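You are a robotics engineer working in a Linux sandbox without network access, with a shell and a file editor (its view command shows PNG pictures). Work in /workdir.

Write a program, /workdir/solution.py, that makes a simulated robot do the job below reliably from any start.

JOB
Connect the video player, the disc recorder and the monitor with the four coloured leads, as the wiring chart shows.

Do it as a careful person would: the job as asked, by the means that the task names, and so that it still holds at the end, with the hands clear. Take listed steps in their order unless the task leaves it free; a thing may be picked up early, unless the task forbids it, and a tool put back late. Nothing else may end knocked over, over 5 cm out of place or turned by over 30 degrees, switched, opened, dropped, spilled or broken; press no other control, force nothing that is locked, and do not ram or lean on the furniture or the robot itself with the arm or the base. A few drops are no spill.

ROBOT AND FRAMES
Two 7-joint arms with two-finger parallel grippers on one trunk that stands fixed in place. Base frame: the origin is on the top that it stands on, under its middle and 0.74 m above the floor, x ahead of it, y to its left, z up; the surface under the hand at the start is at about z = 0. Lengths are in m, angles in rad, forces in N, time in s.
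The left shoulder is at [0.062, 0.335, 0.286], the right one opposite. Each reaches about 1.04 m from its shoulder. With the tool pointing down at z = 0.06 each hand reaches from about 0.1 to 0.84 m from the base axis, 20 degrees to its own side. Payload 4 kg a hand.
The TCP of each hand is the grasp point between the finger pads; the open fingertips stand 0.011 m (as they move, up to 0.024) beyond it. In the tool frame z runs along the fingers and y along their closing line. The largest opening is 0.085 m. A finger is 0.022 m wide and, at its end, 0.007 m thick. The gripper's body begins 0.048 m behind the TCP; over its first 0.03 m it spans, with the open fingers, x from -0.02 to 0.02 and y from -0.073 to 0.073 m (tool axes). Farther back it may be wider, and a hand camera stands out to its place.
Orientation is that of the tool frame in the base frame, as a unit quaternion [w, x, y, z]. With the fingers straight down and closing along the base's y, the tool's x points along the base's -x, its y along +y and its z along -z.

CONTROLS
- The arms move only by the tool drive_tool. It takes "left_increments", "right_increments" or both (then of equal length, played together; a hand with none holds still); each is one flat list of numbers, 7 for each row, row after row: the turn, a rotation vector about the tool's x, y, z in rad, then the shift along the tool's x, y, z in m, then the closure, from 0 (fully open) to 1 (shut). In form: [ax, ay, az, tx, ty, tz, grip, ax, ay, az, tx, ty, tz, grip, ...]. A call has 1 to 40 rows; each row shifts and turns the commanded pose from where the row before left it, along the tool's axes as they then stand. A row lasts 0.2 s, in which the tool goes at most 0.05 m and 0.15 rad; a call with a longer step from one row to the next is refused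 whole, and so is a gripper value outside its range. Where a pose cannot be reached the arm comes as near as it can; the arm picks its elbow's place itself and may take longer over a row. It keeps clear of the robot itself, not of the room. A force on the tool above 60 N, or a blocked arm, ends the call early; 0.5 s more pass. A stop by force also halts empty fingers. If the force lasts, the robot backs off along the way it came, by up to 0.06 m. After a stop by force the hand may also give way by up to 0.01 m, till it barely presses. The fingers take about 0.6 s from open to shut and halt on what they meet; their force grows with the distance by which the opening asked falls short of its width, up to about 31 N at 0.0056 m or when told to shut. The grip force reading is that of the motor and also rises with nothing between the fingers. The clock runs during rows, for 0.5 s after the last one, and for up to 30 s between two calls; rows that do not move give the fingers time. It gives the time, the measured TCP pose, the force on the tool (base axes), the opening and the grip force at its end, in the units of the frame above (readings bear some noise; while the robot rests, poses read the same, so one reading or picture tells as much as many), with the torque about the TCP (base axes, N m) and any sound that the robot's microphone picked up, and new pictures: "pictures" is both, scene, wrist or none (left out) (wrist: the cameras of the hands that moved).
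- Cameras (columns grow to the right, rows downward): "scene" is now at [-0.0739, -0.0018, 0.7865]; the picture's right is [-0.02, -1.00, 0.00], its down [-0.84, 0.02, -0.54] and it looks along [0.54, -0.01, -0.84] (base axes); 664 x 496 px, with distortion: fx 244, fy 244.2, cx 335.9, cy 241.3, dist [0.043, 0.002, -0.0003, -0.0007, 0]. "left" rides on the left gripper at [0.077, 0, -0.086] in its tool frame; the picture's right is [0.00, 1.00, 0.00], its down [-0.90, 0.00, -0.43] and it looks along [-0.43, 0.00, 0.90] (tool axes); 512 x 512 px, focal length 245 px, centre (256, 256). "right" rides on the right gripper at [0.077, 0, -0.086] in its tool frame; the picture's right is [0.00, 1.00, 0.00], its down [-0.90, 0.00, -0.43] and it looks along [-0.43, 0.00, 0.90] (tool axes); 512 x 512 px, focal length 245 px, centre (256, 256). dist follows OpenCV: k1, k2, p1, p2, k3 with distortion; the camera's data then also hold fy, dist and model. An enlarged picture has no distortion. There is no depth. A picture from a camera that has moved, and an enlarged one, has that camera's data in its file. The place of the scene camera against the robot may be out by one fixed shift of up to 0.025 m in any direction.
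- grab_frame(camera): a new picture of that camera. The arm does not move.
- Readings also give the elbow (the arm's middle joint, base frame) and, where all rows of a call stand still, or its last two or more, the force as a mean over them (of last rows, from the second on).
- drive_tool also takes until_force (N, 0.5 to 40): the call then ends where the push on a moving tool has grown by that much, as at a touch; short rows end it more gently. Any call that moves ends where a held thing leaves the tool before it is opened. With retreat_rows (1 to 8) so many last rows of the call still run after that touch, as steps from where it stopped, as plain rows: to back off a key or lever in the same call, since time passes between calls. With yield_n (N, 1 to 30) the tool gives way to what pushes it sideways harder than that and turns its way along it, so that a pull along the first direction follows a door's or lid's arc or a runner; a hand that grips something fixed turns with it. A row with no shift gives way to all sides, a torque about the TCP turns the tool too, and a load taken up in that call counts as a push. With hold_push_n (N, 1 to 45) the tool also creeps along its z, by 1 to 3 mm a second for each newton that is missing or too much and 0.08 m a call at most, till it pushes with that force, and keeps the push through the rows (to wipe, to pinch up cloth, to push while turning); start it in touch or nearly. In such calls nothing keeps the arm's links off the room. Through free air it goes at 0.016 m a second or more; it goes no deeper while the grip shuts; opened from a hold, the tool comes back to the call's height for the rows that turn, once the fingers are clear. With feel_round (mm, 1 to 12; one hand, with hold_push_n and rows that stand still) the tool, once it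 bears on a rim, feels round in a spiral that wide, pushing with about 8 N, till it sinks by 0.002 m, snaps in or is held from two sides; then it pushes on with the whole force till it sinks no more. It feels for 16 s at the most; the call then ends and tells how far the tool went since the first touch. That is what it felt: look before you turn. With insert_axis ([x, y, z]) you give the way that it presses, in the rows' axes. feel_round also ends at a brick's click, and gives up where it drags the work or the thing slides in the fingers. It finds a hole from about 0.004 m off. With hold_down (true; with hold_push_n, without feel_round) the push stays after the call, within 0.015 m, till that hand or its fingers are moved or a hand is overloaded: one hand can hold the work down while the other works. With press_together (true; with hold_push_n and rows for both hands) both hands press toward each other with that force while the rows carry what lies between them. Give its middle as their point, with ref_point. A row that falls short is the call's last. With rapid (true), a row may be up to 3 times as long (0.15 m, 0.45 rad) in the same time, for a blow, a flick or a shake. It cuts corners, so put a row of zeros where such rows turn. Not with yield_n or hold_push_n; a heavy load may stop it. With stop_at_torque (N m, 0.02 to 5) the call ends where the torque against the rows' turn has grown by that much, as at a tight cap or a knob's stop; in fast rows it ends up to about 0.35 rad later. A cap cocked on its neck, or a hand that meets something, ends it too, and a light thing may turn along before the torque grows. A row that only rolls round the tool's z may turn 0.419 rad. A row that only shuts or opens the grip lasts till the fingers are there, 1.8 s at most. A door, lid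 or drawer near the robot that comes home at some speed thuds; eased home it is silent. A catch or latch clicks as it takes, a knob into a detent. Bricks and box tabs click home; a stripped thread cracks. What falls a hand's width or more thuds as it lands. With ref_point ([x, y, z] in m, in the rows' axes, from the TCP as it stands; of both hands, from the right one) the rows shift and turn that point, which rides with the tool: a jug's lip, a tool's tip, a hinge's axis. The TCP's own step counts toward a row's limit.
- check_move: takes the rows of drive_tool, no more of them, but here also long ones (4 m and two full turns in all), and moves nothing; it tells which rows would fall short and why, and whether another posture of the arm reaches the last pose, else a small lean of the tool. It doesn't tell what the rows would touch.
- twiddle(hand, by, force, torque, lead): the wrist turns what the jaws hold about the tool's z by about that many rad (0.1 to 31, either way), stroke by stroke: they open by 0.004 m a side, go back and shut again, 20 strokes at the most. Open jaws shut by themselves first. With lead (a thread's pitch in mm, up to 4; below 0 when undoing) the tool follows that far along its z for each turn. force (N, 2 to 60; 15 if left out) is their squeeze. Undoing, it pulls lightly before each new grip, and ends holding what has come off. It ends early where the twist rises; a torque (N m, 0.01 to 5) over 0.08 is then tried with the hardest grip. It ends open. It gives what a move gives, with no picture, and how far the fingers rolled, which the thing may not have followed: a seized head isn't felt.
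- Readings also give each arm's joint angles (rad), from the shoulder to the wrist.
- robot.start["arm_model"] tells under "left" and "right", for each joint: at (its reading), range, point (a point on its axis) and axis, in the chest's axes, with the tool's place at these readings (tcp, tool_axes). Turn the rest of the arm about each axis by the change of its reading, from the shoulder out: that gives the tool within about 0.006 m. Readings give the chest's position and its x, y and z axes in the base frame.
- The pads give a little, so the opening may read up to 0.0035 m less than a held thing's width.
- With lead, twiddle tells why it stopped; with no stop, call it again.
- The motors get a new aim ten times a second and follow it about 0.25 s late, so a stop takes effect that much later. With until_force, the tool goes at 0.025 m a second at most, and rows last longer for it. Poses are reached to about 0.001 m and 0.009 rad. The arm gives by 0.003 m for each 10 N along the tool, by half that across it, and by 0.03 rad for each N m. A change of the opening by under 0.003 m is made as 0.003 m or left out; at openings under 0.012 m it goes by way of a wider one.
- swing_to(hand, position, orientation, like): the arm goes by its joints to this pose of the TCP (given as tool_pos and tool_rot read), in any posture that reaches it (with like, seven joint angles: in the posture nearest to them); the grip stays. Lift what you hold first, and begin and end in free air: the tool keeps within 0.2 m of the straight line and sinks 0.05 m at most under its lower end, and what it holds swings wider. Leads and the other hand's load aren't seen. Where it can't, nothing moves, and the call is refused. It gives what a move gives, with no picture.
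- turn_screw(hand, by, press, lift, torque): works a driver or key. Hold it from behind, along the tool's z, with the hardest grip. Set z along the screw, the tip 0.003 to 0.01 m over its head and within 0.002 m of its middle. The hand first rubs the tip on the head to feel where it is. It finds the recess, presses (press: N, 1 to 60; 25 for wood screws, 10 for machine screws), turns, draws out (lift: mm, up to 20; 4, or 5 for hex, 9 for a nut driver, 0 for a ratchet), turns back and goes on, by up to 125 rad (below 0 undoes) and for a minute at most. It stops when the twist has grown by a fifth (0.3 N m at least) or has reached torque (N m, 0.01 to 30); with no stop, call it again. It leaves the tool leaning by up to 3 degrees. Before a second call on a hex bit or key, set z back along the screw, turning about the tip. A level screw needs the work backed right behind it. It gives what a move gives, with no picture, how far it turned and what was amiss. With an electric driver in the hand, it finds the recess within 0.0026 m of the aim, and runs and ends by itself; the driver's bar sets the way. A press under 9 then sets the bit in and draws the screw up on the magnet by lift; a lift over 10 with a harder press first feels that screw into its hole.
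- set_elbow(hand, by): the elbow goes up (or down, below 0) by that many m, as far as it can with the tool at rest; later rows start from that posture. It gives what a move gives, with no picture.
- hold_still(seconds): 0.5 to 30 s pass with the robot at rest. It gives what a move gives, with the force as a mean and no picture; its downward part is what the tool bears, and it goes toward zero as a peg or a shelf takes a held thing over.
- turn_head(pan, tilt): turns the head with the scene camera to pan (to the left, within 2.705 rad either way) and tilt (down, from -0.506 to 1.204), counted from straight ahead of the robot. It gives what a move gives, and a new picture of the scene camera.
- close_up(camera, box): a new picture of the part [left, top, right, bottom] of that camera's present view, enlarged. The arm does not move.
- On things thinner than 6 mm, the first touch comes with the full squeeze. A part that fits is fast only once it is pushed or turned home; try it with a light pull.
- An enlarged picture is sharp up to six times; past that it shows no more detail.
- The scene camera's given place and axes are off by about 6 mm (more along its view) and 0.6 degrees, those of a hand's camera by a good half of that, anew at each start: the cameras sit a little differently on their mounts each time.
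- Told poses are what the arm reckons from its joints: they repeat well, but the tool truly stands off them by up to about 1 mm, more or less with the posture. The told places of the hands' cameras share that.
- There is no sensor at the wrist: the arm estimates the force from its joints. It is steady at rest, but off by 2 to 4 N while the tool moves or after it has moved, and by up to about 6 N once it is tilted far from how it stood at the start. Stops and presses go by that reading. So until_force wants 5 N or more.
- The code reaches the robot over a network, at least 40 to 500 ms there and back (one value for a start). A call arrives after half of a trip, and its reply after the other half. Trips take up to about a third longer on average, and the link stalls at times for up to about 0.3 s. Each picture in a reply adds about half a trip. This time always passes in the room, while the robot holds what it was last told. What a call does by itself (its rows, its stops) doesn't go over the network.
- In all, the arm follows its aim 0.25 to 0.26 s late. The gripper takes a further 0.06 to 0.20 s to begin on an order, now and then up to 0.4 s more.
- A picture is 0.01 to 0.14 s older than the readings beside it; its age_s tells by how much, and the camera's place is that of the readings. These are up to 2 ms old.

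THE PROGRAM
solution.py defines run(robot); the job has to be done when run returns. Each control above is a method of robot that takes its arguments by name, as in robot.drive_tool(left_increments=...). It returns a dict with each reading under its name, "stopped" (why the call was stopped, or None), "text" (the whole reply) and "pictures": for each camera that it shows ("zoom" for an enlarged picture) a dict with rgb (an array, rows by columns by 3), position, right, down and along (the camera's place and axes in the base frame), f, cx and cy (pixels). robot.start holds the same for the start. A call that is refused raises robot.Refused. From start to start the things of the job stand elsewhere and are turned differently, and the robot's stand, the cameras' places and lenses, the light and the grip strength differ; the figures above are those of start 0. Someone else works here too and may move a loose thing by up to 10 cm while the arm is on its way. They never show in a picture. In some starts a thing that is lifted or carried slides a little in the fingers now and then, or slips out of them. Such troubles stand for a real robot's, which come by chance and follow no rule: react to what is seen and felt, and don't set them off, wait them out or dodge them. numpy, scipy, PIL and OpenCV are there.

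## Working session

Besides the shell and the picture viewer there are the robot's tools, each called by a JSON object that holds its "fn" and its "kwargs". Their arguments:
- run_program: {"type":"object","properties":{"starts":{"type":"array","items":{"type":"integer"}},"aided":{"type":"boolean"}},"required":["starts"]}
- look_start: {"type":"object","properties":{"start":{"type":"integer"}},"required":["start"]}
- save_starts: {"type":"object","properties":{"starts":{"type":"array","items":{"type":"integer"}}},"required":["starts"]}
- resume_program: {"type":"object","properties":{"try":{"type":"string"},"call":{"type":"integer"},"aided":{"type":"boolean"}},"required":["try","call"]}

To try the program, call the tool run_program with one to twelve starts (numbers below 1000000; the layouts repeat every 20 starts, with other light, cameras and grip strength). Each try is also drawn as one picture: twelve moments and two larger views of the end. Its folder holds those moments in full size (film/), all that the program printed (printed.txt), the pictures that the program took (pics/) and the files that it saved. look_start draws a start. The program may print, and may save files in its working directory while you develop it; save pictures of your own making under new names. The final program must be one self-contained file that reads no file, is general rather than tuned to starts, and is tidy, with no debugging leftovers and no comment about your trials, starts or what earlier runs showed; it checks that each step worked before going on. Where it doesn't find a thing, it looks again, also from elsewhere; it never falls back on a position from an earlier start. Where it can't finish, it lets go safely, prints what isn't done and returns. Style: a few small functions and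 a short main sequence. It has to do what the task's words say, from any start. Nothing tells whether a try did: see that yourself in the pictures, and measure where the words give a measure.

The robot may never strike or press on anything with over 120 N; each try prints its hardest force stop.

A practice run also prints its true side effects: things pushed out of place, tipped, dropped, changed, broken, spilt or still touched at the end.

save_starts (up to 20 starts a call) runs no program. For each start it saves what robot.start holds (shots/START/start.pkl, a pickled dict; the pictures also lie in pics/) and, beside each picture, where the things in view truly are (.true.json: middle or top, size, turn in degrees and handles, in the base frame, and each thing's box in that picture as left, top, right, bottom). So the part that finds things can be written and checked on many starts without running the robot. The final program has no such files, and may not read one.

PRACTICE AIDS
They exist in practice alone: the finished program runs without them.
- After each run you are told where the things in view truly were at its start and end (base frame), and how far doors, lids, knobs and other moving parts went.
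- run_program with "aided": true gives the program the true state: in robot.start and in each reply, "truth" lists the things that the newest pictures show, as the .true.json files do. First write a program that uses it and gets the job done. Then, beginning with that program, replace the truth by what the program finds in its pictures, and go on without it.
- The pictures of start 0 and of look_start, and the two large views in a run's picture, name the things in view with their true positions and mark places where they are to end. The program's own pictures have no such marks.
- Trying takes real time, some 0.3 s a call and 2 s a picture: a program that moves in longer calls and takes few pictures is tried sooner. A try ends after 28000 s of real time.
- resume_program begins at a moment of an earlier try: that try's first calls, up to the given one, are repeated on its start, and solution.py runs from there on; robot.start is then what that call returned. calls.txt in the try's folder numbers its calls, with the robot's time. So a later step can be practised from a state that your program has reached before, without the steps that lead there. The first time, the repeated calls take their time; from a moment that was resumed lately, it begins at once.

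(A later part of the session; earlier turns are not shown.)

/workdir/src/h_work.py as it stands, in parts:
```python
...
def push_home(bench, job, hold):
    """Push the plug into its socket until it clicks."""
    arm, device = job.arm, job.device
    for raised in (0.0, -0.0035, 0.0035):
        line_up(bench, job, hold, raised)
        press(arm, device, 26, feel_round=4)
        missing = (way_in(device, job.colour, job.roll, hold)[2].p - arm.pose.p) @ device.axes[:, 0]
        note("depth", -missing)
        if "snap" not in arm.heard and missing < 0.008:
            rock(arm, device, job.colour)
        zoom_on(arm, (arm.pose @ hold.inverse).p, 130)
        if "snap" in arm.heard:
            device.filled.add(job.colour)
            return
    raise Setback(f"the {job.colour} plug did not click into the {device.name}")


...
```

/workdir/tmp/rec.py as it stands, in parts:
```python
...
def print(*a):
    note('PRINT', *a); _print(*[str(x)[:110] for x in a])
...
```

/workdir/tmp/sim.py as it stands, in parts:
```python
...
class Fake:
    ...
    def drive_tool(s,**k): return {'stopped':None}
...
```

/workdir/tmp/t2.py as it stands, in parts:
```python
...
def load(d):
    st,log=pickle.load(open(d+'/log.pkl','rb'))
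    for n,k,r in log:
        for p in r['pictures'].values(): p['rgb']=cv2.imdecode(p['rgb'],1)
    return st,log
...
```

```bash
cd /workdir; grep -v -E "follow|brace|down |hold$|depth" runs/019_start33/notes.txt | cut -c1-190 | head -120
```

```text
  19 t= 35.1 survey 5 23 0.115 {player:[0.351 0.161 0.140] recorder:[0.358 -0.180 -0.0001] monitor:[0.315 -0.440 -0.113]} [[-0.0014 0.0015 0.0041 0.0059 -0.0038 0.0013] [-0.0011 0.0011 0.002
  21 t= 35.1 rank rp:1.0 wp:0.0 yp:0.0 yr:0.0 wr:0.0 rr:3.0 bm:1.0 br:4.0
  21 t= 35.1 job white player right -0.107 0.450 0.250 [0.237 0.281] 92 0.900
  24 t= 49.9 hover [0.237 0.278] 94 0.0303
  27 t= 53.9 gripped 0.0116
  30 t= 55.4    [refused] swing_to it found no way there; nothing moved
  38 t= 69.7 standoff 0.529 [-0.0006 -0.0001 0.0000]
  40 t= 75.3 push None [0.0159 0.0026 -0.0015] [-13 -3.230 0.380]
  41 t= 80.7    [drive_tool] None | heard snap
  41 t= 80.7 push snap None None
  51 t= 98.5 rank rp:1.0 yp:1.0 yr:0.0 wr:1.0 rr:3.0 bm:1.0 br:4.0
  51 t= 98.5 job yellow recorder right -1.656 0.200 0.0000 [0.272 -0.0259] -95 0.900
  51 t= 98.5 job yellow recorder right -1.212 0.450 -0.250 [0.242 -0.236] -95 0.600
  51 t= 98.5 drag yellow left -0.994 plug [0.307 -0.166] -85 at [0.306 -0.100] 45 0.150 [-0.0300 0.120] 0.700
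  54 t=111.2 pinch [-0.0005 0.0005 0.0000] 0.0335
  57 t=115.0 gripped 0.0032
  59 t=118.3 dragged 0.0032 [-1.400 -1.500 1.000]
  66 t=129.9 rank rp:1.0 yp:0.0 yr:0.7 wr:1.0 rr:3.0 bm:1.0 br:4.0
  66 t=129.9 job yellow player left -1.196 0.330 0.250 [0.234 0.211] 110 0.700
  66 t=129.9 job yellow player right 0.148 0.450 0.250 [0.204 0.271] 110 1.200
  66 t=129.9 job yellow player left -1.051 0.450 0.250 [0.234 0.241] 110 0.700
  66 t=129.9 drag yellow right 0.0130 plug [0.291 0.270] 115 at [0.296 0.263] -30 0.350 [-0.0600 -0.0600] -0.700
  69 t=143.8 pinch [-0.0002 -0.0003 0.0000] 0.0376
  72 t=147.6 gripped 0.0116
  74 t=150.3 dragged 0.0116 [0.500 1.100 1.600]
  81 t=162.6 rank rp:1.0 yp:0.7 yr:0.7 wr:1.0 rr:3.0 bm:1.0 br:4.0
  81 t=162.6 job yellow player left -0.0939 0.330 0.250 [0.224 0.224] 143 0.900
  83 t=172.0 hover [0.223 0.223] 144 0.0500
  86 t=176.3 gripped 0.0120
  96 t=193.3 standoff 0.650 [0.0005 0.0003 0.0000]
  98 t=199.4 push snap [0.0192 0.0024 0.0001] [-13 -2.440 2.530]
 107 t=210.8 rank rp:1.0 yr:1.7 wr:2.0 rr:3.0 bm:1.0 br:4.0
 107 t=210.8 job red player right -1.053 0.330 0.0000 [0.119 0.213] 97 1.000
 109 t=218.9 hover [0.118 0.213] 99 0.0500
 112 t=223.2 gripped 0.0120
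 122 t=240.1 standoff 0.560 [-0.0009 -0.0000 0.0000]
 124 t=245.9 push None [0.0202 0.0038 0.0024] [-13 -3.030 1.730]
 125 t=251.3 push None None None
 128 t=255.4    [drive_tool] stopped in row 3 (right hand): the held thing left the tool; the commanded pose is now the measured one | heard None
 131 t=259.2 PRINT Setback: the way to the player's red socket is blocked
 136 t=266.7 rank rp:4.7 yr:1.7 wr:2.0 rr:2.0 bm:1.0 br:4.0
 136 t=266.7 job blue monitor left 2.359 0.330 -0.700 [0.238 -0.310] -90 1.400
 136 t=266.7 job blue monitor left 1.872 0.330 -0.700 [0.208 -0.310] -90 1.200
 136 t=266.7 job blue monitor left 2.665 0.200 -0.700 [0.238 -0.341] -90 1.800
 136 t=266.7 job blue monitor left 1.822 0.330 -0.700 [0.208 -0.310] -105 1.000
 136 t=266.7 job blue monitor left -0.0028 0.330 -0.700 [0.240 -0.310] -60 0.800
 136 t=266.7 job blue monitor left 0.321 0.330 -0.700 [0.240 -0.340] -60 0.900
 136 t=266.7 job blue monitor left 2.677 0.330 -0.700 [0.208 -0.340] -120 1.200
 136 t=266.7 drag blue left 0.156 plug [0.119 -0.430] -96 at [0.136 -0.231] -90 0.150 [0.0900 0.0900] 0.0000
 139 t=289.0 pinch [0.0005 0.0000 0.0000] 0.0130
 142 t=292.8 gripped 0.0032
 144 t=296.0 dragged 0.0032 [-1.100 -0.600 0.0000]
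 151 t=307.1 rank rp:3.7 yr:0.7 wr:1.0 rr:4.0 bm:1.7 br:2.0
 151 t=307.1 job yellow recorder right -0.897 0.200 0.0000 [0.241 -0.0945] -131 1.200
 153 t=317.3 hover [0.240 -0.0953] -130 0.0052
 156 t=321.3 gripped 0.0120
 165 t=337.9 standoff 0.593 [-0.0008 -0.0003 0.0000]
 167 t=343.9 push snap [0.0169 0.0004 -0.0001] [-15 -1.060 1.020]
 176 t=356.2 rank rp:0.7 wr:0.0 rr:4.0 bm:1.7 br:2.0
 176 t=356.2 job white recorder left -2.549 0.200 0.0000 [0.247 -0.172] -45 0.500
 179 t=366.4 hover [0.248 -0.173] -46 0.0064
 182 t=370.6 gripped 0.0120
 191 t=384.9 standoff 0.570 [0.0015 0.0005 0.0000]
 193 t=390.7 push snap [0.0161 -0.0005 -0.0010] [-13 0.310 1.480]
 202 t=402.8 rank rp:4.7 rr:0.0 bm:0.7 br:0.0
 202 t=402.8 job red recorder left -2.157 0.200 -0.250 [0.348 0.0180] -22 0.500
 205 t=411.8 hover [0.346 0.0209] -20 0.0036
 208 t=416.2 gripped 0.0120
 219 t=432.5 standoff 0.416 [0.0007 0.0001 0.0000]
 221 t=438.0 push snap [0.0178 -0.0002 0.0016] [-12 -0.230 1.730]
 230 t=449.2 rank rp:3.7 bm:0.7 br:0.0
 230 t=449.2 job blue recorder left -1.218 0.330 -0.250 [0.216 0.122] 65 0.600
 230 t=449.2 job blue recorder left -0.753 0.330 -0.250 [0.216 0.152] 65 0.700
 230 t=449.2 job blue recorder left -0.707 0.330 -0.250 [0.188 0.0917] 105 0.900
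 230 t=449.2 drag blue right -0.0389 plug [0.128 0.0915] 109 at [0.127 0.0946] -75 0.350 [0.0900 0.0300] -0.700
 233 t=470.0 pinch [0.0010 0.0003 0.0000] 0.0208
 236 t=473.9 gripped 0.0120
 238 t=476.6 dragged 0.0120 [-1.400 -0.900 0.800]
 245 t=490.9 rank rp:3.7 bm:1.7 br:1.7
 245 t=490.9 job blue monitor left -0.0394 0.330 -0.700 [0.227 -0.282] -65 0.700
 245 t=490.9 job blue monitor left 1.737 0.330 -0.700 [0.225 -0.312] -105 1.000
 245 t=490.9 drag blue left 0.680 plug [0.165 -0.312] -91 at [0.165 -0.309] -105 0.350 [0.0600 0.0300] 0.700
 248 t=510.7 pinch [0.0012 -0.0003 0.0000] 0.0250
 251 t=514.7 gripped 0.0120
 253 t=517.3 dragged 0.0120 [-1.000 -1.500 -0.200]
 260 t=527.9 rank rp:3.7 bm:2.4 br:1.7
 260 t=527.9 job blue recorder right -0.125 0.200 -0.250 [0.213 0.131] 63 0.700
 262 t=537.5 hover [0.213 0.131] 63 0.0478
 265 t=542.1 gripped 0.0120
 275 t=559.6 standoff 0.522 [-0.0015 -0.0002 0.0000]
 277 t=565.6 push snap [0.0168 0.0003 -0.0004] [-14 0.120 2.600]
 286 t=584.5 rank rp:3.7 bm:2.4
 286 t=584.5 job blue monitor left 0.126 0.330 -0.700 [0.228 -0.297] -45 0.800
 289 t=597.0 hover [0.229 -0.297] -42 0.0432
 292 t=601.3 gripped 0.0120
 302 t=617.4 standoff 0.573 [0.0024 -0.0001 0.0000]
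 304 t=623.1 push snap [0.0189 -0.0010 0.0014] [-13 1.510 1.290]
 313 t=635.9 rank rp:0.7
 313 t=635.9 job red player left -1.610 0.200 0.0000 [0.276 -0.284] -15 0.900
 313 t=635.9 job red player left -1.960 0.200 0.0000 [0.246 -0.254] -15 0.800
 313 t=635.9 job red player left -1.939 0.200 0.0000 [0.156 -0.124] 25 0.600
 313 t=635.9 drag red left 1.166 plug [0.156 -0.255] -28 at [0.143 -0.250] 165 0.150 [0.0000 0.120] 0.700
 316 t=656.2 pinch [-0.0002 -0.0007 0.0000] 0.0226
 319 t=659.9 gripped 0.0120
 321 t=663.2 dragged 0.0116 [-0.700 -1.800 0.0000]
 328 t=680.1 rank rp:1.4
 328 t=680.1 job red player left -2.249 0.200 0.0000 [0.164 -0.135] 17 0.500
 332 t=692.3 hover [0.161 -0.137] 14 0.0328
 335 t=696.6 gripped 0.0120
 345 t=713.2 standoff -0.0221 [-0.0059 -0.0043 0.0000]
 347 t=721.1 push snap [0.0187 -0.0019 -0.0003] [-11 -1.320 0.780]
 356 t=733.4 rank
 356 t=733.4 END real 1355 s, cpu 114 s
```

View /workdir/runs/019_start33/film.png

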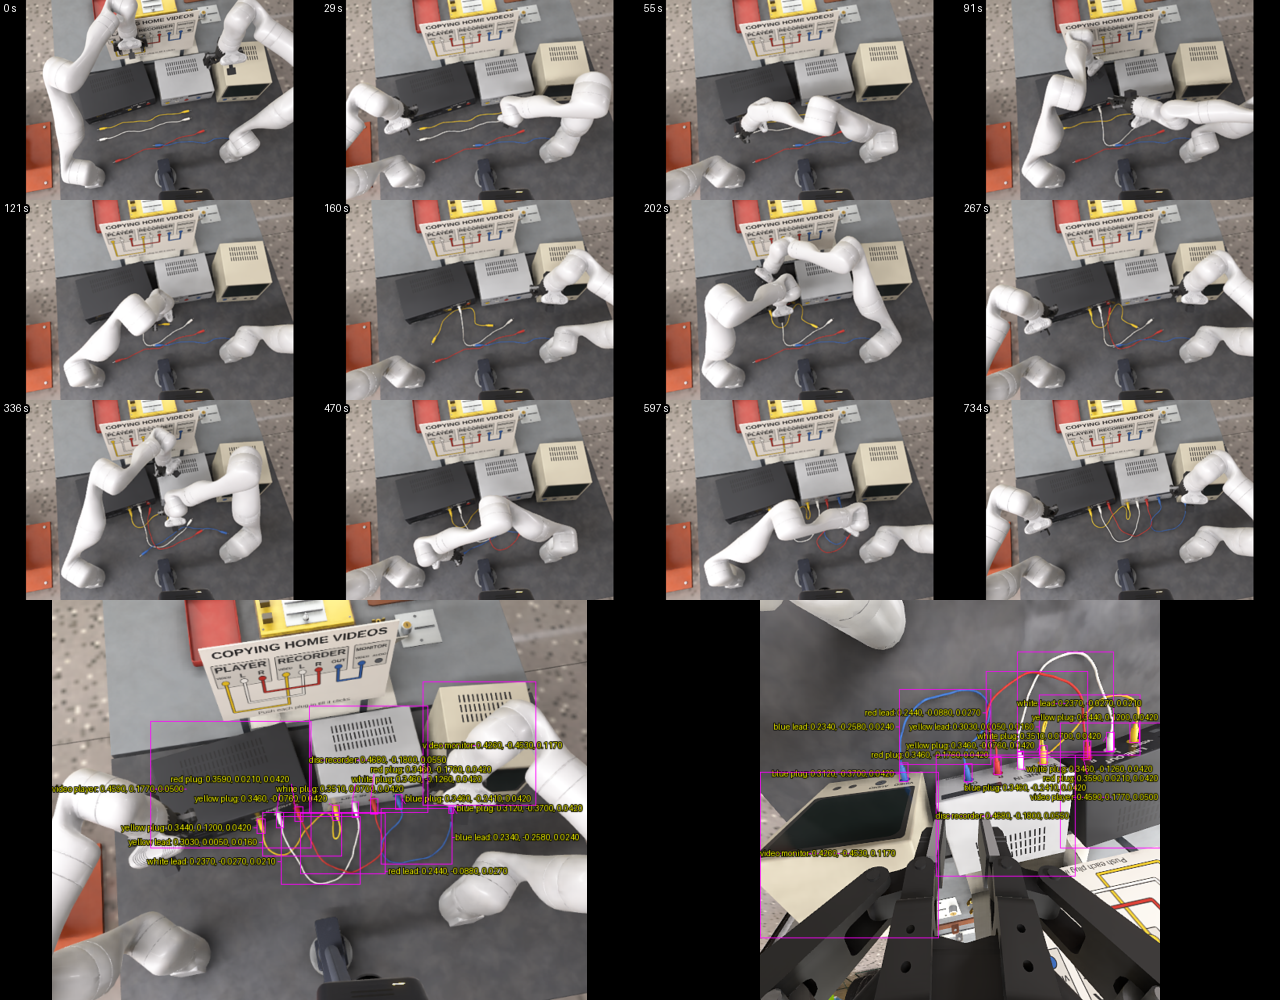

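```bash
cd /workdir; cat tmp/seq.py; rm -f tmp/o.png; python tmp/seq.py runs/019_start33 112 132 red 2>&1 | cut -c1-220; ls -la --time-style=full-iso runs/019_start33/film.png runs/019_start35/film.png solution.py tmp/o.png; tail -1 runs/019_start35/notes.txt; grep -E "depth|brace" runs/019_start33/notes.txt | cut -c1-150
```

```text
import sys
d,a,b,colour=sys.argv[1:5]
exec(open('tmp/t2.py').read().split("if __name__")[0])
np.set_printoptions(linewidth=200,suppress=True,precision=4)
st,log=load('runs/'+d)
ims=[]
for name,kw,r in log:
    if name!='note' and int(a)<=r['n']<=int(b):
        if r['pictures']:
            if name=='close_up' or len(sys.argv)>5: ims.append(cv2.resize(list(r['pictures'].values())[0]['rgb'][...,::-1],(360,360)))
            print(r['n'],name,[ (x['centre'],x['tilt']) for x in r.get('truth',[]) if x['name']==colour+' plug'])
        else:
            h='left' if ('left_increments' in kw or kw.get('hand')=='left') else 'right'
            print(r['n'],h,r['time_s'],r[h+'_tool_pos'],r[h+'_contact_force'],r[h+'_width'],r.get('heard'),str(r['stopped'])[:50])
while len(ims)%4: ims.append(ims[0]*0)
cv2.imwrite('tmp/o.png',np.vstack([np.hstack(ims[i:i+4]) for i in range(0,len(ims),4)]))
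Traceback (most recent call last):
  File "/workdir/tmp/seq.py", line 5, in <module>
    st,log=load('runs/'+d)
           ~~~~^^^^^^^^^^^
  File "<string>", line 5, in load
FileNotFoundError: [Errno 2] No such file or directory: 'runs/runs/019_start33/log.pkl'
-rw-r--r-- 1 agent agent 1420100 1970-01-01 00:00:00.000000000 +0000 runs/019_start33/film.png
-rw-r--r-- 1 agent agent 1373557 1970-01-01 00:00:00.000000000 +0000 runs/019_start35/film.png
-rw-r--r-- 1 agent agent   63250 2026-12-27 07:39:42.903322393 +0000 solution.py
 244 t=492.1 END real 910 s, cpu 68 s
  36 t= 68.1 brace [0.493 0.0905 0.123] [-0.0008 -0.0001 -0.0001] [-8.000 2.600 25] None
  40 t= 75.3 depth 0.0055
  94 t=191.7 brace [0.485 0.131 0.125] [-0.0005 0.0002 -0.0009] [-7.900 -7.800 25] None
  98 t=199.4 depth 0.0092
 120 t=238.5 brace [0.500 0.0412 0.123] [-0.0008 0.0000 -0.0003] [-8.600 5.100 26] None
 124 t=245.9 depth 0.0118
 163 t=336.3 brace [0.488 -0.0755 0.133] [0.0002 0.0003 -0.0003] [-7.500 6.700 25] None
 167 t=343.9 depth 0.0088
 189 t=383.3 brace [0.487 -0.126 0.133] [-0.0004 -0.0003 -0.0002] [-8.100 -3.900 26] None
 193 t=390.7 depth 0.0077
 217 t=430.9 brace [0.488 -0.175 0.133] [0.0001 0.0006 0.0000] [-6.300 -2.600 25] None
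 221 t=438.0 depth 0.0082
 273 t=558.0 brace [0.489 -0.231 0.135] [0.0001 -0.0009 -0.0003] [-3.900 6.400 25] None
 277 t=565.6 depth 0.0075
 300 t=615.8 brace [0.382 -0.378 0.258] [0.0002 -0.0002 0.0003] [-7.900 0.200 27] None
 304 t=623.1 depth 0.0095
 343 t=711.6 brace [0.506 0.0467 0.123] [-0.0002 -0.0001 -0.0002] [-6.900 -6.800 25] None
 347 t=721.1 depth 0.0022ls: cannot access 'tmp/o.png': No such file or directory
```

```bash
cd /workdir; python tmp/seq.py 019_start33 112 132 red 2>&1 | cut -c1-220 && ls tmp/o.png
```

```text
112 right 223.2 [0.1196, 0.2024, 0.0273] [-0.9, -0.1, 1.2] 0.012 None None
113 close_up []
114 right 225.0 [0.1201, 0.2022, 0.1078] [0.1, 0.5, -2.8] 0.012 None None
115 right 227.6 [0.2636, 0.1628, 0.1366] [-1.3, -0.4, -2.2] 0.012 None None
116 right 229.8 [0.2957, 0.0128, 0.1131] [0.6, 1.5, -0.4] 0.012 None None
117 close_up []
118 left 234.5 [0.4999, 0.0415, 0.1729] [-0.6, -0.2, -0.1] 0.0216 None None
119 left 235.9 [0.4991, 0.0411, 0.1294] [-0.7, -0.6, 0.7] 0.0 None None
120 left 238.5 [0.4989, 0.0412, 0.1225] [-8.6, 5.1, 25.8] 0.0 None None
121 right 240.1 [0.3258, 0.0163, 0.0635] [0.1, -0.8, 0.3] 0.012 None None
122 close_up []
123 right 241.1 [0.329, 0.0166, 0.0634] [0.2, -0.5, -0.3] 0.012 None None
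124 right 245.9 [0.3563, 0.0213, 0.0658] [-3.1, -0.5, -1.9] 0.0116 None stopped in row 10 (right hand): it sank and bears 
125 right 251.3 [0.3568, 0.0217, 0.0658] [-21.3, -5.0, 6.5] 0.0116 None None
126 right 253.9 [0.3563, 0.0214, 0.0657] [-2.1, 1.0, 0.4] 0.0116 None None
127 close_up []
128 right 255.4 [0.3269, 0.0168, 0.0597] [-0.2, -0.5, -0.7] 0.0 None stopped in row 3 (right hand): the held thing left
129 right 256.6 [0.327, 0.0169, 0.0599] [-0.2, -0.6, -0.8] 0.022 None None
130 right 258.0 [0.3104, 0.0141, 0.1375] [0.0, 0.6, -1.5] 0.022 None None
131 left 259.2 [0.4994, 0.0411, 0.1703] [0.0, -0.3, -1.0] 0.022 None None
132 right 261.4 [0.2259, -0.1336, 0.2525] [-0.2, 0.9, 0.0] 0.022 None None
tmp/o.png
```

View /workdir/tmp/o.png

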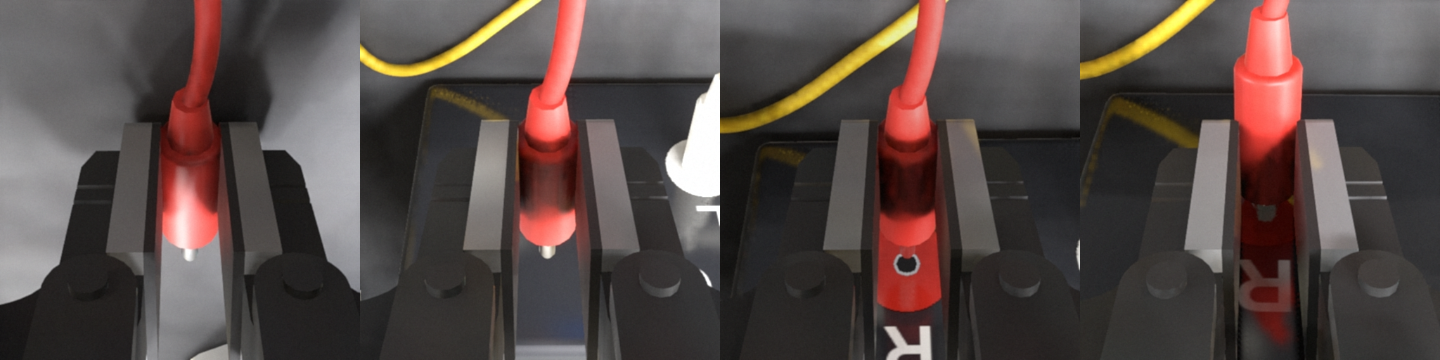

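```bash
cd /workdir; cat tmp/t2.py | head -20; cat > tmp/pushes.py <<'E'
import glob,re,sys
import numpy as np
for d in sorted(sum([glob.glob(f'runs/{p}_*') for p in sys.argv[1:]],[])):
    try: L=open(d+'/notes.txt').read().splitlines()
    except: continue
    out=[]
    for i,l in enumerate(L):
        m=re.search(r'push (\w+) \[(\S+) (\S+) (\S+)\]',l)
        if m:
            dep=[re.search(r'depth (\S+)',x) for x in L[i+1:i+3]]; dep=[float(x.group(1)) for x in dep if x]
            out.append('%s%.0f/z%+.1f'%('' if m.group(1)=='snap' else '**',dep[0]*1000 if dep else np.nan,float(m.group(4))*1000))
    print(d[5:],' '.join(out))
E
python tmp/pushes.py 011 012 013 019
```

```text
import pickle,sys,time,json,glob
exec(''.join(open(f).read() for f in sorted(glob.glob('src/[a-e]*.py'))))
np.set_printoptions(linewidth=200,suppress=True,precision=1)
def load(d):
    st,log=pickle.load(open(d+'/log.pkl','rb'))
    for n,k,r in log:
        for p in r['pictures'].values(): p['rgb']=cv2.imdecode(p['rgb'],1)
    return st,log
def true_devs(T):
    out={}
    for x in T:
        n=x['name'].split()[-1]
        if n in DEVICES:
            a=np.radians(x['yaw']+90); out[n]=np.array([*(np.array(x['centre'])-0.11*level(a))[:2],a])
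    return out
class FakeRobot:
    def __init__(s,st): s.start=st
COL={'yellow':(0,255,255),'red':(0,0,255),'blue':(255,80,0),'white':(255,255,255)}
def draw(M,plugs=()):
    im=np.clip(sum(M.leads[c][...,None]*np.array(COL[c]) for c in COL)+M.unseen[...,None]*np.array([0,50,0]),0,255).astype(np.uint8)
011_start0 
011_start1 
011_start10 
011_start11 
011_start13 
011_start14 
011_start15 
011_start3 
011_start5 
011_start6 
011_start8 
011_start9 
012_start0 nan/z+0.5 **nan/z+0.8 **nan/z+1.1 nan/z-0.0 nan/z+1.8 nan/z-1.3 nan/z+0.6 nan/z+0.5 nan/z-0.6 nan/z+0.4
012_start3 nan/z+0.7 nan/z+1.2 nan/z+0.4 nan/z-1.0 nan/z+0.9 nan/z+0.1 nan/z-0.6 nan/z-0.2
012_start5 nan/z-0.6 nan/z+0.4 nan/z+0.1 nan/z-1.3 nan/z-0.6 nan/z-0.1 nan/z-1.9 nan/z+0.8
012_start9 nan/z+0.7 nan/z-1.0 nan/z-0.7 nan/z+0.1 nan/z+0.0 nan/z-1.0 nan/z-0.1 nan/z-0.2Traceback (most recent call last):
  File "/workdir/tmp/pushes.py", line 10, in <module>
    dep=[re.search(r'depth (\S+)',x) for x in L[i+1:i+3]]; dep=[float(x.group(1)) for x in dep if x]
                                                                ~~~~~^^^^^^^^^^^^
ValueError: could not convert string to float: '[0.0096'
```

```bash
cd /workdir; sed -i "s/r'depth (\\\\S+)'/r'depth \\\\[?([-.0-9]+)'/" tmp/pushes.py; python tmp/pushes.py 013 019; grep -E "push|depth" runs/019_start35/notes.txt | cut -c1-120 | head; python - <<'E'
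import sys; sys.argv=['x']
exec(open('/workdir/tmp/t2.py').read().split("if __name__")[0].replace("glob.glob('src","glob.glob('/workdir/src"))
for d in ('019_start33','019_start35','013_start10','013_start8','013_start12','013_start17'):
    st,log=pickle.load(open(f'/workdir/runs/{d}/log.pkl','rb'))
    print(d,[r.get(h+'_finger_force') for n,k,r in log if n=='drive_tool' and 'feel_round' in k for h in ('left','right') if h+'_increments' in k])
st,log=pickle.load(open(f'/workdir/runs/019_start33/log.pkl','rb'))
for n,k,r in log:
    if n=='drive_tool' and 'feel_round' in k: print(r['n'],r['stopped'])
E
```

```text
013_start10 10/z+0.6 8/z-0.7 7/z-0.3 7/z+0.5 10/z-0.7 10/z-2.6 8/z-5.5 8/z+1.1
013_start11 4/z+0.8 3/z-1.5 6/z+1.0 5/z+1.0 4/z+0.2 2/z+0.9 4/z-0.1 5/z+0.0
013_start12 7/z-0.1 7/z+0.7 7/z-1.3 9/z-2.0 9/z-0.7 10/z-0.2 **1/z-2.3 11/z-2.4 11/z-0.2
013_start13 6/z+0.7 6/z+1.1 7/z+1.3 10/z-1.5 7/z+0.5 6/z-1.8
013_start14 5/z+0.2 6/z+1.2 6/z+1.1 6/z-0.2 6/z-2.0 2/z-2.1 5/z-0.1 3/z-0.6
013_start15 5/z+1.7 6/z+0.3 4/z+0.2 5/z-1.1 3/z+0.5 6/z-1.1 3/z+0.8 4/z+1.3
013_start16 4/z+1.6 2/z-0.5 7/z-1.2 10/z-1.5 3/z-0.9 5/z+1.0 2/z+1.0 3/z-0.1
013_start17 6/z+0.0 2/z+0.9 6/z-1.8 7/z+1.1 1/z+0.2 2/z+0.2 2/z+0.3 6/z+1.1
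013_start18 6/z-0.8 7/z+0.7 8/z-0.8 8/z-0.6 10/z-3.3 9/z-2.6 9/z-0.1 8/z+0.1
013_start19 5/z-0.2 6/z-0.4 2/z+0.1 6/z+0.1 6/z-0.4 5/z-0.7 6/z-1.6 6/z+1.4
013_start6 7/z+1.6 6/z-1.5 6/z+0.4 6/z+0.0 5/z+0.0 7/z+0.7 7/z+0.4 5/z+0.2
013_start8 4/z+0.7 4/z+0.9 2/z+1.6 6/z+0.2 6/z+1.5 7/z+0.1 3/z-0.6 4/z+0.2
019_start33 **6/z-1.5 9/z+0.1 **12/z+2.4 9/z-0.1 8/z-1.0 8/z+1.6 8/z-0.4 10/z+1.4 2/z-0.3
019_start35 1/z+0.5 2/z+0.9 6/z-0.1 6/z-0.5 7/z+0.1 2/z+0.4 1/z+0.8 5/z-0.7
  46 t= 93.3 push snap [0.0105 -0.0004 0.0005] [-9.770 0.990 2.570]
  46 t= 93.3 depth 0.0009
  71 t=144.3 push snap [0.0110 -0.0002 0.0009] [-11 0.530 2.720]
  71 t=144.3 depth 0.0020
  95 t=190.0 push snap [0.0155 -0.0006 -0.0001] [-14 1.570 1.490]
  95 t=190.0 depth 0.0061
 120 t=237.5 push snap [0.0141 -0.0002 -0.0005] [-12 1.830 2.250]
 120 t=237.5 depth 0.0055
 149 t=296.8 push snap [0.0140 -0.0016 0.0001] [-13 3.250 3.540]
 149 t=296.8 depth 0.0067
019_start33 [29.1, 28.9, 29.1, 29.1, 29.1, 29.0, 28.9, 28.5, 29.3]
019_start35 [38.1, 37.6, 37.8, 37.4, 37.8, 37.9, 37.9, 37.9]
013_start10 [28.3, 28.5, 29.0, 29.1, 28.6, 29.0, 28.7, 28.5]
013_start8 [40.2, 40.6, 41.5, 41.0, 40.6, 40.9, 40.5, 41.1]
013_start12 [30.1, 29.8, 30.1, 30.1, 29.1, 29.5, 29.5, 30.2, 29.7]
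013_start17 [30.1, 30.8, 30.4, 30.1, 29.7, 30.0, 29.3, 30.4]
40 stopped in row 10 (right hand): it sank and bears again, or is held from two sides; the commanded pose is now the measured one
98 stopped in row 10 (left hand): it sank and bears again, or is held from two sides; the commanded pose is now the measured one
124 stopped in row 10 (right hand): it sank and bears again, or is held from two sides; the commanded pose is now the measured one
167 stopped in row 10 (right hand): it sank and bears again, or is held from two sides; the commanded pose is now the measured one
193 stopped in row 10 (left hand): it sank and bears again, or is held from two sides; the commanded pose is now the measured one
221 stopped in row 10 (left hand): it sank and bears again, or is held from two sides; the commanded pose is now the measured one
277 stopped in row 10 (right hand): it sank and bears again, or is held from two sides; the commanded pose is now the measured one
304 stopped in row 10 (left hand): it sank and bears again, or is held from two sides; the commanded pose is now the measured one
347 stopped in row 10 (left hand): it sank and bears again, or is held from two sides; the commanded pose is now the measured one
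```

```bash
cd /workdir; ls -t tmp/*.py | head -30; ls runs/018_start12 runs/017_start0; grep -l "resume\|def run" tmp/*.py; cat runs/018_start12/notes.txt | cut -c1-200 | head -20
```

```text
tmp/pushes.py
tmp/p20.py
tmp/p16.py
tmp/p15.py
tmp/p14.py
tmp/holes.py
tmp/farv.py
tmp/hov.py
tmp/ev.py
tmp/mkset.py
tmp/p13.py
tmp/seq.py
tmp/rec.py
tmp/an.py
tmp/t6.py
tmp/t5.py
tmp/t4.py
tmp/t3.py
tmp/sim.py
tmp/t2.py
tmp/t1.py
tmp/kin.py
tmp/g.py
tmp/geo.py
tmp/tile.py
tmp/base.py
tmp/mont.py
runs/017_start0:
calls.txt
film
film.png
pics
printed.txt
solution.py

runs/018_start12:
calls.txt
film
film.png
o.png
pics
printed.txt
solution.py
tmp/rec.pycat: runs/018_start12/notes.txt: No such file or directory
```

```bash
cd /workdir; for r in 016_start12 017_start0 018_start12; do echo == $r; awk '/^def run/{p=1} p' runs/$r/solution.py | tail -45 | head -60; head -c 1200 runs/$r/printed.txt; done | cut -c1-200 | tail -90
```

```text
== 016_start12
def run(robot):
    r=robot.start; h='left'
    def show(r):
        print(r['time_s'],r.get('heard'),r[h+'_tool_pos'],r[h+'_contact_force'],r[h+'_torque'],r.get(h+'_mean force'),r.get(f'the {h} tool went since the first touch'),str(r['stopped'])[30:70])
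        print([(x['centre'],x['tilt']) for x in robot.grab_frame(camera=h)['truth'] if 'plug' in x['name'] and x['centre'][2]>0.03 and abs(x['centre'][1]-r[h+'_tool_pos'][1])<0.02])
    R=Rotation.from_quat(np.roll(r[h+'_tool_rot'],-1)).as_matrix()
    p=np.array(r[h+'_tool_pos']); hole=np.array([0.477,0.18 if p[1]>0 else -0.285,0.042])
    ax=(np.array([1,0,0])@R).tolist()
    rows=[]
    for axis,amp in (([0,1,0],0.025),([0,0,1],0.015)):
        for s in (1,1,1,-1,-1,-1,-1,-1,-1,1,1,1):
            rows+=[*(np.array(axis)@R*amp*s),0,0,0,1]
    r=robot.drive_tool(left_increments=[float(x) for x in rows],hold_push_n=14,insert_axis=ax,ref_point=((hole-p)@R).tolist()); show(r)
    if r.get('heard'): return
    r=robot.drive_tool(left_increments=[0,0,0,0,0,0,1]*10,hold_push_n=28,feel_round=2,insert_axis=ax); show(r)
345.1 None [0.4466, -0.2852, 0.0603] [-19.6, 10.1, 2.0] [-0.95, -2.55, 0.22] None None 
[([0.455, -0.285, 0.041], 93)]
362.1 None [0.4474, -0.2849, 0.0605] [-10.8, 4.1, 0.0] [-0.27, -0.76, 0.23] [-8.19, 2.63, -0.63] [0.0009, 0.0003, 0.0002] 
[([0.456, -0.284, 0.041], 92)]
== 017_start0
def run(robot):
    r=robot.start; h='left'
    def show(r):
        print(r['time_s'],r.get('heard'),r[h+'_tool_pos'],r[h+'_contact_force'],r[h+'_torque'],r.get(h+'_mean force'),r.get(f'the {h} tool went since the first touch'),str(r['stopped'])[30:70])
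        print([(x['centre'],x['tilt']) for x in robot.grab_frame(camera=h)['truth'] if 'plug' in x['name'] and x['centre'][2]>0.03 and abs(x['centre'][1]-r[h+'_tool_pos'][1])<0.02])
    R=Rotation.from_quat(np.roll(r[h+'_tool_rot'],-1)).as_matrix()
    p=np.array(r[h+'_tool_pos']); hole=np.array([0.477,0.18 if p[1]>0 else -0.285,0.042])
    ax=(np.array([1,0,0])@R).tolist()
    rows=[]
    for axis,amp in (([0,1,0],0.025),([0,0,1],0.015)):
        for s in (1,1,1,-1,-1,-1,-1,-1,-1,1,1,1):
            rows+=[*(np.array(axis)@R*amp*s),0,0,0,1]
    r=robot.drive_tool(left_increments=[float(x) for x in rows],hold_push_n=14,insert_axis=ax,ref_point=((hole-p)@R).tolist()); show(r)
    if r.get('heard'): return
    r=robot.drive_tool(left_increments=[0,0,0,0,0,0,1]*10,hold_push_n=28,feel_round=2,insert_axis=ax); show(r)
181.9 snap [0.4552, 0.1757, 0.0622] [-13.2, -2.4, 0.8] [0.27, 0.5, 0.13] None None 
[([0.463, 0.18, 0.042], 90)]
== 018_start12
def run(robot):
    r=robot.start; h='left'
    def show(r):
        print(r['time_s'],r.get('heard'),r[h+'_tool_pos'],r[h+'_contact_force'],r[h+'_torque'],r['right_contact_force'],str(r['stopped'])[30:70])
    R=Rotation.from_quat(np.roll(r[h+'_tool_rot'],-1)).as_matrix()
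    ax=(np.array([1,0,0])@R).tolist()
    r=robot.drive_tool(left_increments=[0,0,0,0,0,0,0.74]); show(r)
    r=robot.drive_tool(left_increments=[0,0,0,0,0,0,0.74]*10,hold_push_n=12,insert_axis=ax); show(r)
    p=robot.close_up(camera='right',box=[60,0,360,300])['pictures']['zoom']['rgb']
    q=robot.close_up(camera='scene',box=[380,130,560,310])['pictures']['zoom']['rgb']
    cv2.imwrite('o.png',np.hstack([cv2.resize(x[...,::-1],(700,700)) for x in (p,q)]))
340.9 None [0.4473, -0.2851, 0.0615] [0.6, -0.3, -0.7] [-0.1, -0.13, -0.02] [-8.6, -0.6, 24.7] 
343.5 None [0.4502, -0.2876, 0.0603] [-12.5, 5.3, 0.4] [-0.57, -1.35, 0.06] [-8.6, -0.7, 24.6] 
```

```bash
cd /workdir; cat > tmp/x1.py <<'E'
import numpy as np, cv2
from scipy.spatial.transform import Rotation
def run(robot):
    r=robot.start; h='right'
    A=Rotation.from_euler('z',0.14).as_matrix()
    R=Rotation.from_quat(np.roll(r[h+'_tool_rot'],-1)).as_matrix(); p0=np.array(r[h+'_tool_pos'])
    ax=A[:,0]@R
    def plug():
        return [(x['centre'],x['tilt']) for x in robot.grab_frame(camera=h)['truth'] if 'red plug' in x['name'] and x['centre'][2]>0.03]
    print(plug())
    for i in range(26):
        r=robot.drive_tool(right_increments=[0,0,0,*(ax*0.001).tolist(),1]+[0,0,0,0,0,0,1]*2)
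        print(i+1,np.round((np.array(r[h+'_tool_pos'])-p0)@A*1000,1),np.round(np.array(r[h+'_contact_force'])@A),r.get('heard') or '',plug() if i%4==3 or r.get('heard') else '')
        if r.get('heard'): break
E
cp tmp/x1.py solution.py
```

```text
(no output)
```

{"fn": "resume_program", "kwargs": {"try": "019_start33", "call": 123, "aided": true}}

```text
start 33: the program ran to its end; ended at 278 s after 33 calls; force stops 0; side effects: av player is still touched; av red lead a is still touched; picture: runs/020_start33/film.png
truly, at the start (base frame, m): yellow lead middle [0.302, 0.054, 0.003]; yellow plug middle [0.292, 0.277, 0.006], turned 3.0 degrees; yellow plug middle [0.307, -0.169, 0.006], turned -179.0 degrees; white lead middle [0.253, 0.059, 0.003]; white plug middle [0.237, 0.281, 0.006], turned 4.0 degrees; white plug middle [0.266, -0.164, 0.006], turned -177.0 degrees; red lead middle [0.155, -0.004, 0.003]; red plug middle [0.118, 0.216, 0.006], turned 11.0 degrees; red plug middle [0.189, -0.224, 0.006], turned -172.0 degrees; blue lead middle [0.14, -0.211, 0.003]; blue plug middle [0.158, 0.011, 0.006], turned -174.0 degrees; blue plug middle [0.119, -0.433, 0.006], turned 172.0 degrees; video player middle [0.459, 0.177, 0.05], turned -82.0 degrees; video monitor middle [0.426, -0.453, 0.117], turned -96.0 degrees; leaflet middle [0.734, -0.1, 0.133], turned 90.0 degrees; disc recorder middle [0.468, -0.18, 0.055], turned -90.0 degrees
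truly, at the end (base frame, m): yellow lead middle [0.308, 0.017, 0.01]; yellow plug middle [0.344, 0.12, 0.042], turned 98.0 degrees; yellow plug middle [0.24, -0.093, 0.006], turned -39.0 degrees; white lead middle [0.215, 0.0, 0.014]; white plug middle [0.351, 0.07, 0.042], turned 92.0 degrees; white plug middle [0.252, -0.176, 0.006], turned -152.0 degrees; red lead middle [0.193, -0.041, 0.013]; red plug middle [0.353, 0.02, 0.04], turned 2.0 degrees; red plug middle [0.187, -0.215, 0.006], turned -167.0 degrees; blue lead middle [0.146, -0.212, 0.004]; blue plug middle [0.156, 0.01, 0.006], turned 6.0 degrees; video player middle [0.459, 0.177, 0.05], turned -82.0 degrees; disc recorder middle [0.468, -0.18, 0.055], turned -90.0 degrees; leaflet middle [0.734, -0.1, 0.133], turned 90.0 degrees
[([0.353, 0.02, 0.041], 93)]
1 [0.1 0.1 0.2] [-3. -2.  2.]  
2 [0.1 1.1 3.6] [-5. -2.  9.]  
3 [0.2 1.1 3.5] [-7. -3. 10.]  
4 [0.2 1.1 3.5] [-9. -3. 10.]  [([0.353, 0.02, 0.04], 95)]
5 [0.3 1.2 3.4] [-11.  -4.  11.]  
6 [0.3 1.2 3.4] [-12.  -4.  12.]  
7 [0.3 1.3 3.4] [-14.  -4.  12.]  
8 [0.4 1.3 3.4] [-15.  -4.  12.]  [([0.353, 0.02, 0.04], 95)]
9 [0.5 1.2 3.3] [-17.  -5.  13.]  
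10 [0.5 1.2 3.3] [-19.  -4.  13.]  
11 [0.6 1.2 3.3] [-20.  -4.  14.]  
12 [0.6 1.3 3.3] [-23.  -5.  15.]  [([0.353, 0.02, 0.04], 95)]
13 [0.6 1.3 3.3] [-22.  -5.  15.]  
14 [0.8 1.3 3.3] [-24.  -4.  15.]  
15 [0.8 1.3 3.3] [-26.  -4.  16.]  
16 [0.9 1.3 3.3] [-28.  -5.  17.]  [([0.353, 0.02, 0.04], 95)]
17 [0.9 1.3 3.3] [-30.  -5.  17.]  
18 [1.  1.3 3.3] [-31.  -5.  17.]  
19 [1.1 1.3 3.4] [-33.  -6.  18.]  
20 [1.1 1.3 3.4] [-35.  -6.  19.]  [([0.353, 0.02, 0.04], 95)]
21 [1.2 1.2 3.4] [-36.  -5.  19.]  
22 [1.3 1.3 3.4] [-38.  -7.  20.]  
23 [1.3 1.3 3.4] [-39.  -6.  20.]  
24 [1.4 1.3 3.7] [-41.  -6.  21.]  [([0.353, 0.02, 0.04], 95)]
25 [1.5 1.3 3.7] [-43.  -8.  22.]  
26 [1.5 1.3 3.7] [-45.  -8.  24.]
```

```bash
cd /workdir; sed -n 119,126p runs/019_start33/calls.txt | cut -c1-160
```

```text
119 238.5 s drive_tool
120 240.1 s drive_tool
121 240.2 s close_up
122 241.1 s drive_tool
123 245.9 s drive_tool
124 251.3 s drive_tool
125 253.9 s drive_tool
126 254.0 s close_up
```

{"fn": "resume_program", "kwargs": {"try": "019_start33", "call": 122, "aided": true}}

```text
start 33: the program ran to its end; ended at 273 s after 33 calls; force stops 0; side effects: av player is still touched; av red lead a is still touched; picture: runs/021_start33/film.png
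truly, at the start (base frame, m): yellow lead middle [0.302, 0.054, 0.003]; yellow plug middle [0.292, 0.277, 0.006], turned 3.0 degrees; yellow plug middle [0.307, -0.169, 0.006], turned -179.0 degrees; white lead middle [0.253, 0.059, 0.003]; white plug middle [0.237, 0.281, 0.006], turned 4.0 degrees; white plug middle [0.266, -0.164, 0.006], turned -177.0 degrees; red lead middle [0.155, -0.004, 0.003]; red plug middle [0.118, 0.216, 0.006], turned 11.0 degrees; red plug middle [0.189, -0.224, 0.006], turned -172.0 degrees; blue lead middle [0.14, -0.211, 0.003]; blue plug middle [0.158, 0.011, 0.006], turned -174.0 degrees; blue plug middle [0.119, -0.433, 0.006], turned 172.0 degrees; video player middle [0.459, 0.177, 0.05], turned -82.0 degrees; video monitor middle [0.426, -0.453, 0.117], turned -96.0 degrees; leaflet middle [0.734, -0.1, 0.133], turned 90.0 degrees; disc recorder middle [0.468, -0.18, 0.055], turned -90.0 degrees
truly, at the end (base frame, m): yellow lead middle [0.307, 0.017, 0.01]; yellow plug middle [0.344, 0.12, 0.042], turned 98.0 degrees; yellow plug middle [0.24, -0.093, 0.006], turned -39.0 degrees; white lead middle [0.215, 0.0, 0.014]; white plug middle [0.35, 0.07, 0.042], turned 93.0 degrees; white plug middle [0.252, -0.176, 0.006], turned -152.0 degrees; red lead middle [0.193, -0.041, 0.014]; red plug middle [0.354, 0.02, 0.041], turned -12.0 degrees; red plug middle [0.187, -0.215, 0.006], turned -167.0 degrees; blue lead middle [0.146, -0.212, 0.004]; blue plug middle [0.156, 0.01, 0.006], turned 6.0 degrees; video player middle [0.459, 0.177, 0.05], turned -82.0 degrees; disc recorder middle [0.468, -0.18, 0.055], turned -90.0 degrees; leaflet middle [0.734, -0.1, 0.133], turned 90.0 degrees
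[([0.343, 0.019, 0.042], 92)]
1 [1.1 0.8 0. ] [ 0. -1. -1.]  
2 [2.2 0.4 0.2] [-0. -1. -1.]  
3 [3.  0.1 0.2] [-1. -1. -0.]  
4 [ 4.   0.5 -0.1] [-2. -0. -1.]  [([0.346, 0.02, 0.042], 92)]
5 [ 5.   0.1 -0.3] [-1. -1. -1.]  
6 [ 5.4  0.1 -0.2] [-3. -0. -0.]  
7 [ 5.9  0.3 -0.1] [-4. -2.  0.]  
8 [6.7 0.3 0.1] [-5. -1.  0.]  [([0.349, 0.02, 0.042], 91)]
9 [7.  0.3 0.1] [-6. -1.  0.]  
10 [ 9.5  0.2 -0.2] [-4. -0.  0.]  
11 [ 9.8  0.2 -0.2] [-5. -1.  0.]  
12 [10.1  0.2  0.1] [-7. -0.  1.]  [([0.352, 0.02, 0.042], 91)]
13 [10.2  0.2  0.1] [-7. -0.  1.]  
14 [10.6  0.1  0.1] [-8. -1.  1.]  
15 [10.9 -0.  -0.1] [-10.  -1.   2.]  
16 [11.2  0.1 -0.4] [-11.  -2.   2.]  [([0.353, 0.02, 0.041], 91)]
17 [11.5  0.2 -0.7] [-12.  -2.   2.]  
18 [11.6  0.1 -0.8] [-14.  -1.   3.]  
19 [11.7  0.1 -0.8] [-14.  -1.   3.]  
20 [12.   0.2 -1. ] [-16.  -2.   3.]  [([0.354, 0.02, 0.041], 93)]
21 [12.2  0.2 -0.9] [-18.  -2.   2.]  
22 [12.6  0.3 -0.8] [-18.  -1.   2.]  
23 [12.8  0.1 -0.8] [-19.  -1.   2.]  
24 [13.7  0.1 -0.5] [-18.  -0.   3.]  [([0.354, 0.02, 0.041], 93)]
25 [14.8  0.1 -0.5] [-19.  -0.   4.]  
26 [15.9  0.3 -0.3] [-19.  -1.   3.]
```

```bash
cd /workdir; cat tmp/an.py; python tmp/an.py runs/013_start10 runs/013_start12 runs/013_start18 2>&1 | cut -c1-200 | head -40
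```

```text
import sys
sys.argv,args=sys.argv[:1],sys.argv[1:]
exec(open('tmp/t2.py').read().split("if __name__")[0])
np.set_printoptions(linewidth=200,suppress=True,precision=1)
def tool(r,h): return Pose(np.array(r[h+'_tool_pos']),Rotation.from_quat(np.roll(r[h+'_tool_rot'],-1)).as_matrix())
for d in args:
    st,log=pickle.load(open(d+'/log.pkl','rb')); rd=dict(st); print(d)
    hold=None; line=''
    for name,kw,r in log:
        if name=='note':
            a=kw['args']
            if a[0]=='job': arm=a[3]; colour=a[1]; dev=a[2]
            if a[0]=='hold':
                if line: print(line)
                hold=Pose(*kw['hold']); line=f'{colour[0]}{dev[0]} {arm[0]}:'
            if a[0]=='push': line+=f' [{a[1]}]'
            if a[0]=='follow' or a[0]=='rank': hold=None
            continue
        rd.update({k:v for k,v in r.items() if k!='pictures'})
        if name=='close_up' and hold is not None and 'truth' in r:
            exp=tool(rd,arm)@hold.inverse
            ps=[x for x in r['truth'] if x['name']==colour+' plug']
            if ps:
                x=min(ps,key=lambda x:np.linalg.norm(np.array(x['centre'])-exp.p))
                line+=' '+str((np.array(x['centre'])-exp.p)@exp.R*1000)
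    print(line)
runs/013_start10
rp r: [2.1 0.5 0. ] [ 2.   0.6 -0.1] [ 1.3  0.8 -0.1] [snap] [-2.3  0.2 -0.3]
wr r: [ 3.6 -0.1  0. ] [ 3.5 -0.1  0.6] [ 3.2 -0.6  0. ] [snap] [-2.3 -0.5  1.6]
wp l: [2.4 0.4 0. ] [ 3.5 -0.3  0.3] [4.8 0.1 0. ] [snap] [-1.5  0.1  1.1]
yp l: [ 2.  -0.8  0. ] [ 2.9  0.2 -0.3] [ 2.7 -0.5 -0.1] [snap] [-1.9 -0.2  0.3]
yr r: [ 3.6 -0.1 -0. ] [ 3.  -0.2 -0.4] [ 2.7 -0.6 -0.2] [snap] [-3.3 -0.1  1.2]
rr r: [3.1 0.2 0. ] [ 2.9 -0.1 -0.2] [ 2.7 -0.8 -0.1] [snap] [-3.8 -0.1  3.8]
bm l: [4.6 0.2 0. ] [4.7 0.1 0.6] [ 4.4 -0.5  0.3] [snap] [-3.4  0.1  5. ]
br r: [ 3.  -0.1  0. ] [ 2.8  0.2 -0.9] [3.1 0.  0.4] [snap] [-2.1  0.4  0.3]
runs/013_start12
wp l: [ 2.3 -0.2  0.1] [ 3.4  0.  -0.3] [ 3.3 -0.1 -0.2] [snap] [-1.6 -0.7  0.8]
yp l: [ 2.8 -0.1  0. ] [3.5 0.3 0.5] [ 3.7 -0.4  0.3] [snap] [-1.7 -0.5  0.7]
wr r: [ 1.9  0.8 -0. ] [2.4 0.8 0.4] [2.4 0.1 0.1] [snap] [-1.4  0.5  2.8]
rr r: [2.2 0.7 0.1] [2.6 0.8 0.6] [2.8 0.6 0.6] [snap] [-3.1  0.4  2.8]
rp l: [ 2.4 -0.5  0. ] [ 2.7 -0.1 -0.2] [ 2.9 -0.8  0.1] [snap] [-4.1 -0.6  1.3]
yr r: [1.9 0.5 0.1] [3.3 1.  1. ] [ 2.6  0.4 -0. ] [snap] [-2.6 -0.1  1.4]
bm l: [ 2.1  1.3 -0.1] [ 1.6 -0.3 -0.3] [ 2.2 -0.3 -0.1] [None] [None] [-5.1 -0.2  3.3]
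bm r: [ 2.6  0.3 -0.1] [ 3.1  0.2 -0.1] [ 2.9  0.4 -0.3] [snap] [-3.8  0.6  3. ]
br r: [ 2.4 -0.4 -0. ] [ 2.6  0.3 -0.3] [ 2.7  0.5 -0.6] [snap] [-3.1  0.4  0.2]
runs/013_start18
rp l: [ 3.1  0.6 -0. ] [ 2.7 -0.   0.2] [3.3 0.9 0.3] [snap] [-2.4 -0.3  1.3]
wp l: [2.3 0.5 0. ] [ 2.7  0.7 -0.2] [ 2.5 -0.2  0.3] [snap] [-0.9 -0.3  0.9]
wr r: [3.7 0.2 0.1] [ 3.4 -0.   0.5] [ 4.  -0.3 -0.2] [snap] [-0.7  0.5  2. ]
yr r: [3.7 0.5 0.1] [4.1 0.  0.5] [ 4.1 -0.4  0.8] [snap] [-0.7  0.5  1.8]
bm l: [1.7 0.  0. ] [ 1.3  0.1 -0.3] [ 1.1  0.7 -0.4] [snap] [-4.6 -0.3  3.1]
rr r: [ 3.1 -0.2  0. ] [ 4.2 -0.3 -0.1] [ 3.4 -0.2  0.2] [snap] [-3.   0.1  3.5]
br r: [ 1.8 -0.3 -0. ] [ 2.2 -0.7  0.2] [1.6 0.3 0.2] [snap] [-2.4  0.2  0.4]
yp l: [2.2 0.4 0.1] [ 2.4 -0.7  0.1] [1.8 0.1 0.8] [snap] [-2.3 -0.1  0.3]
```

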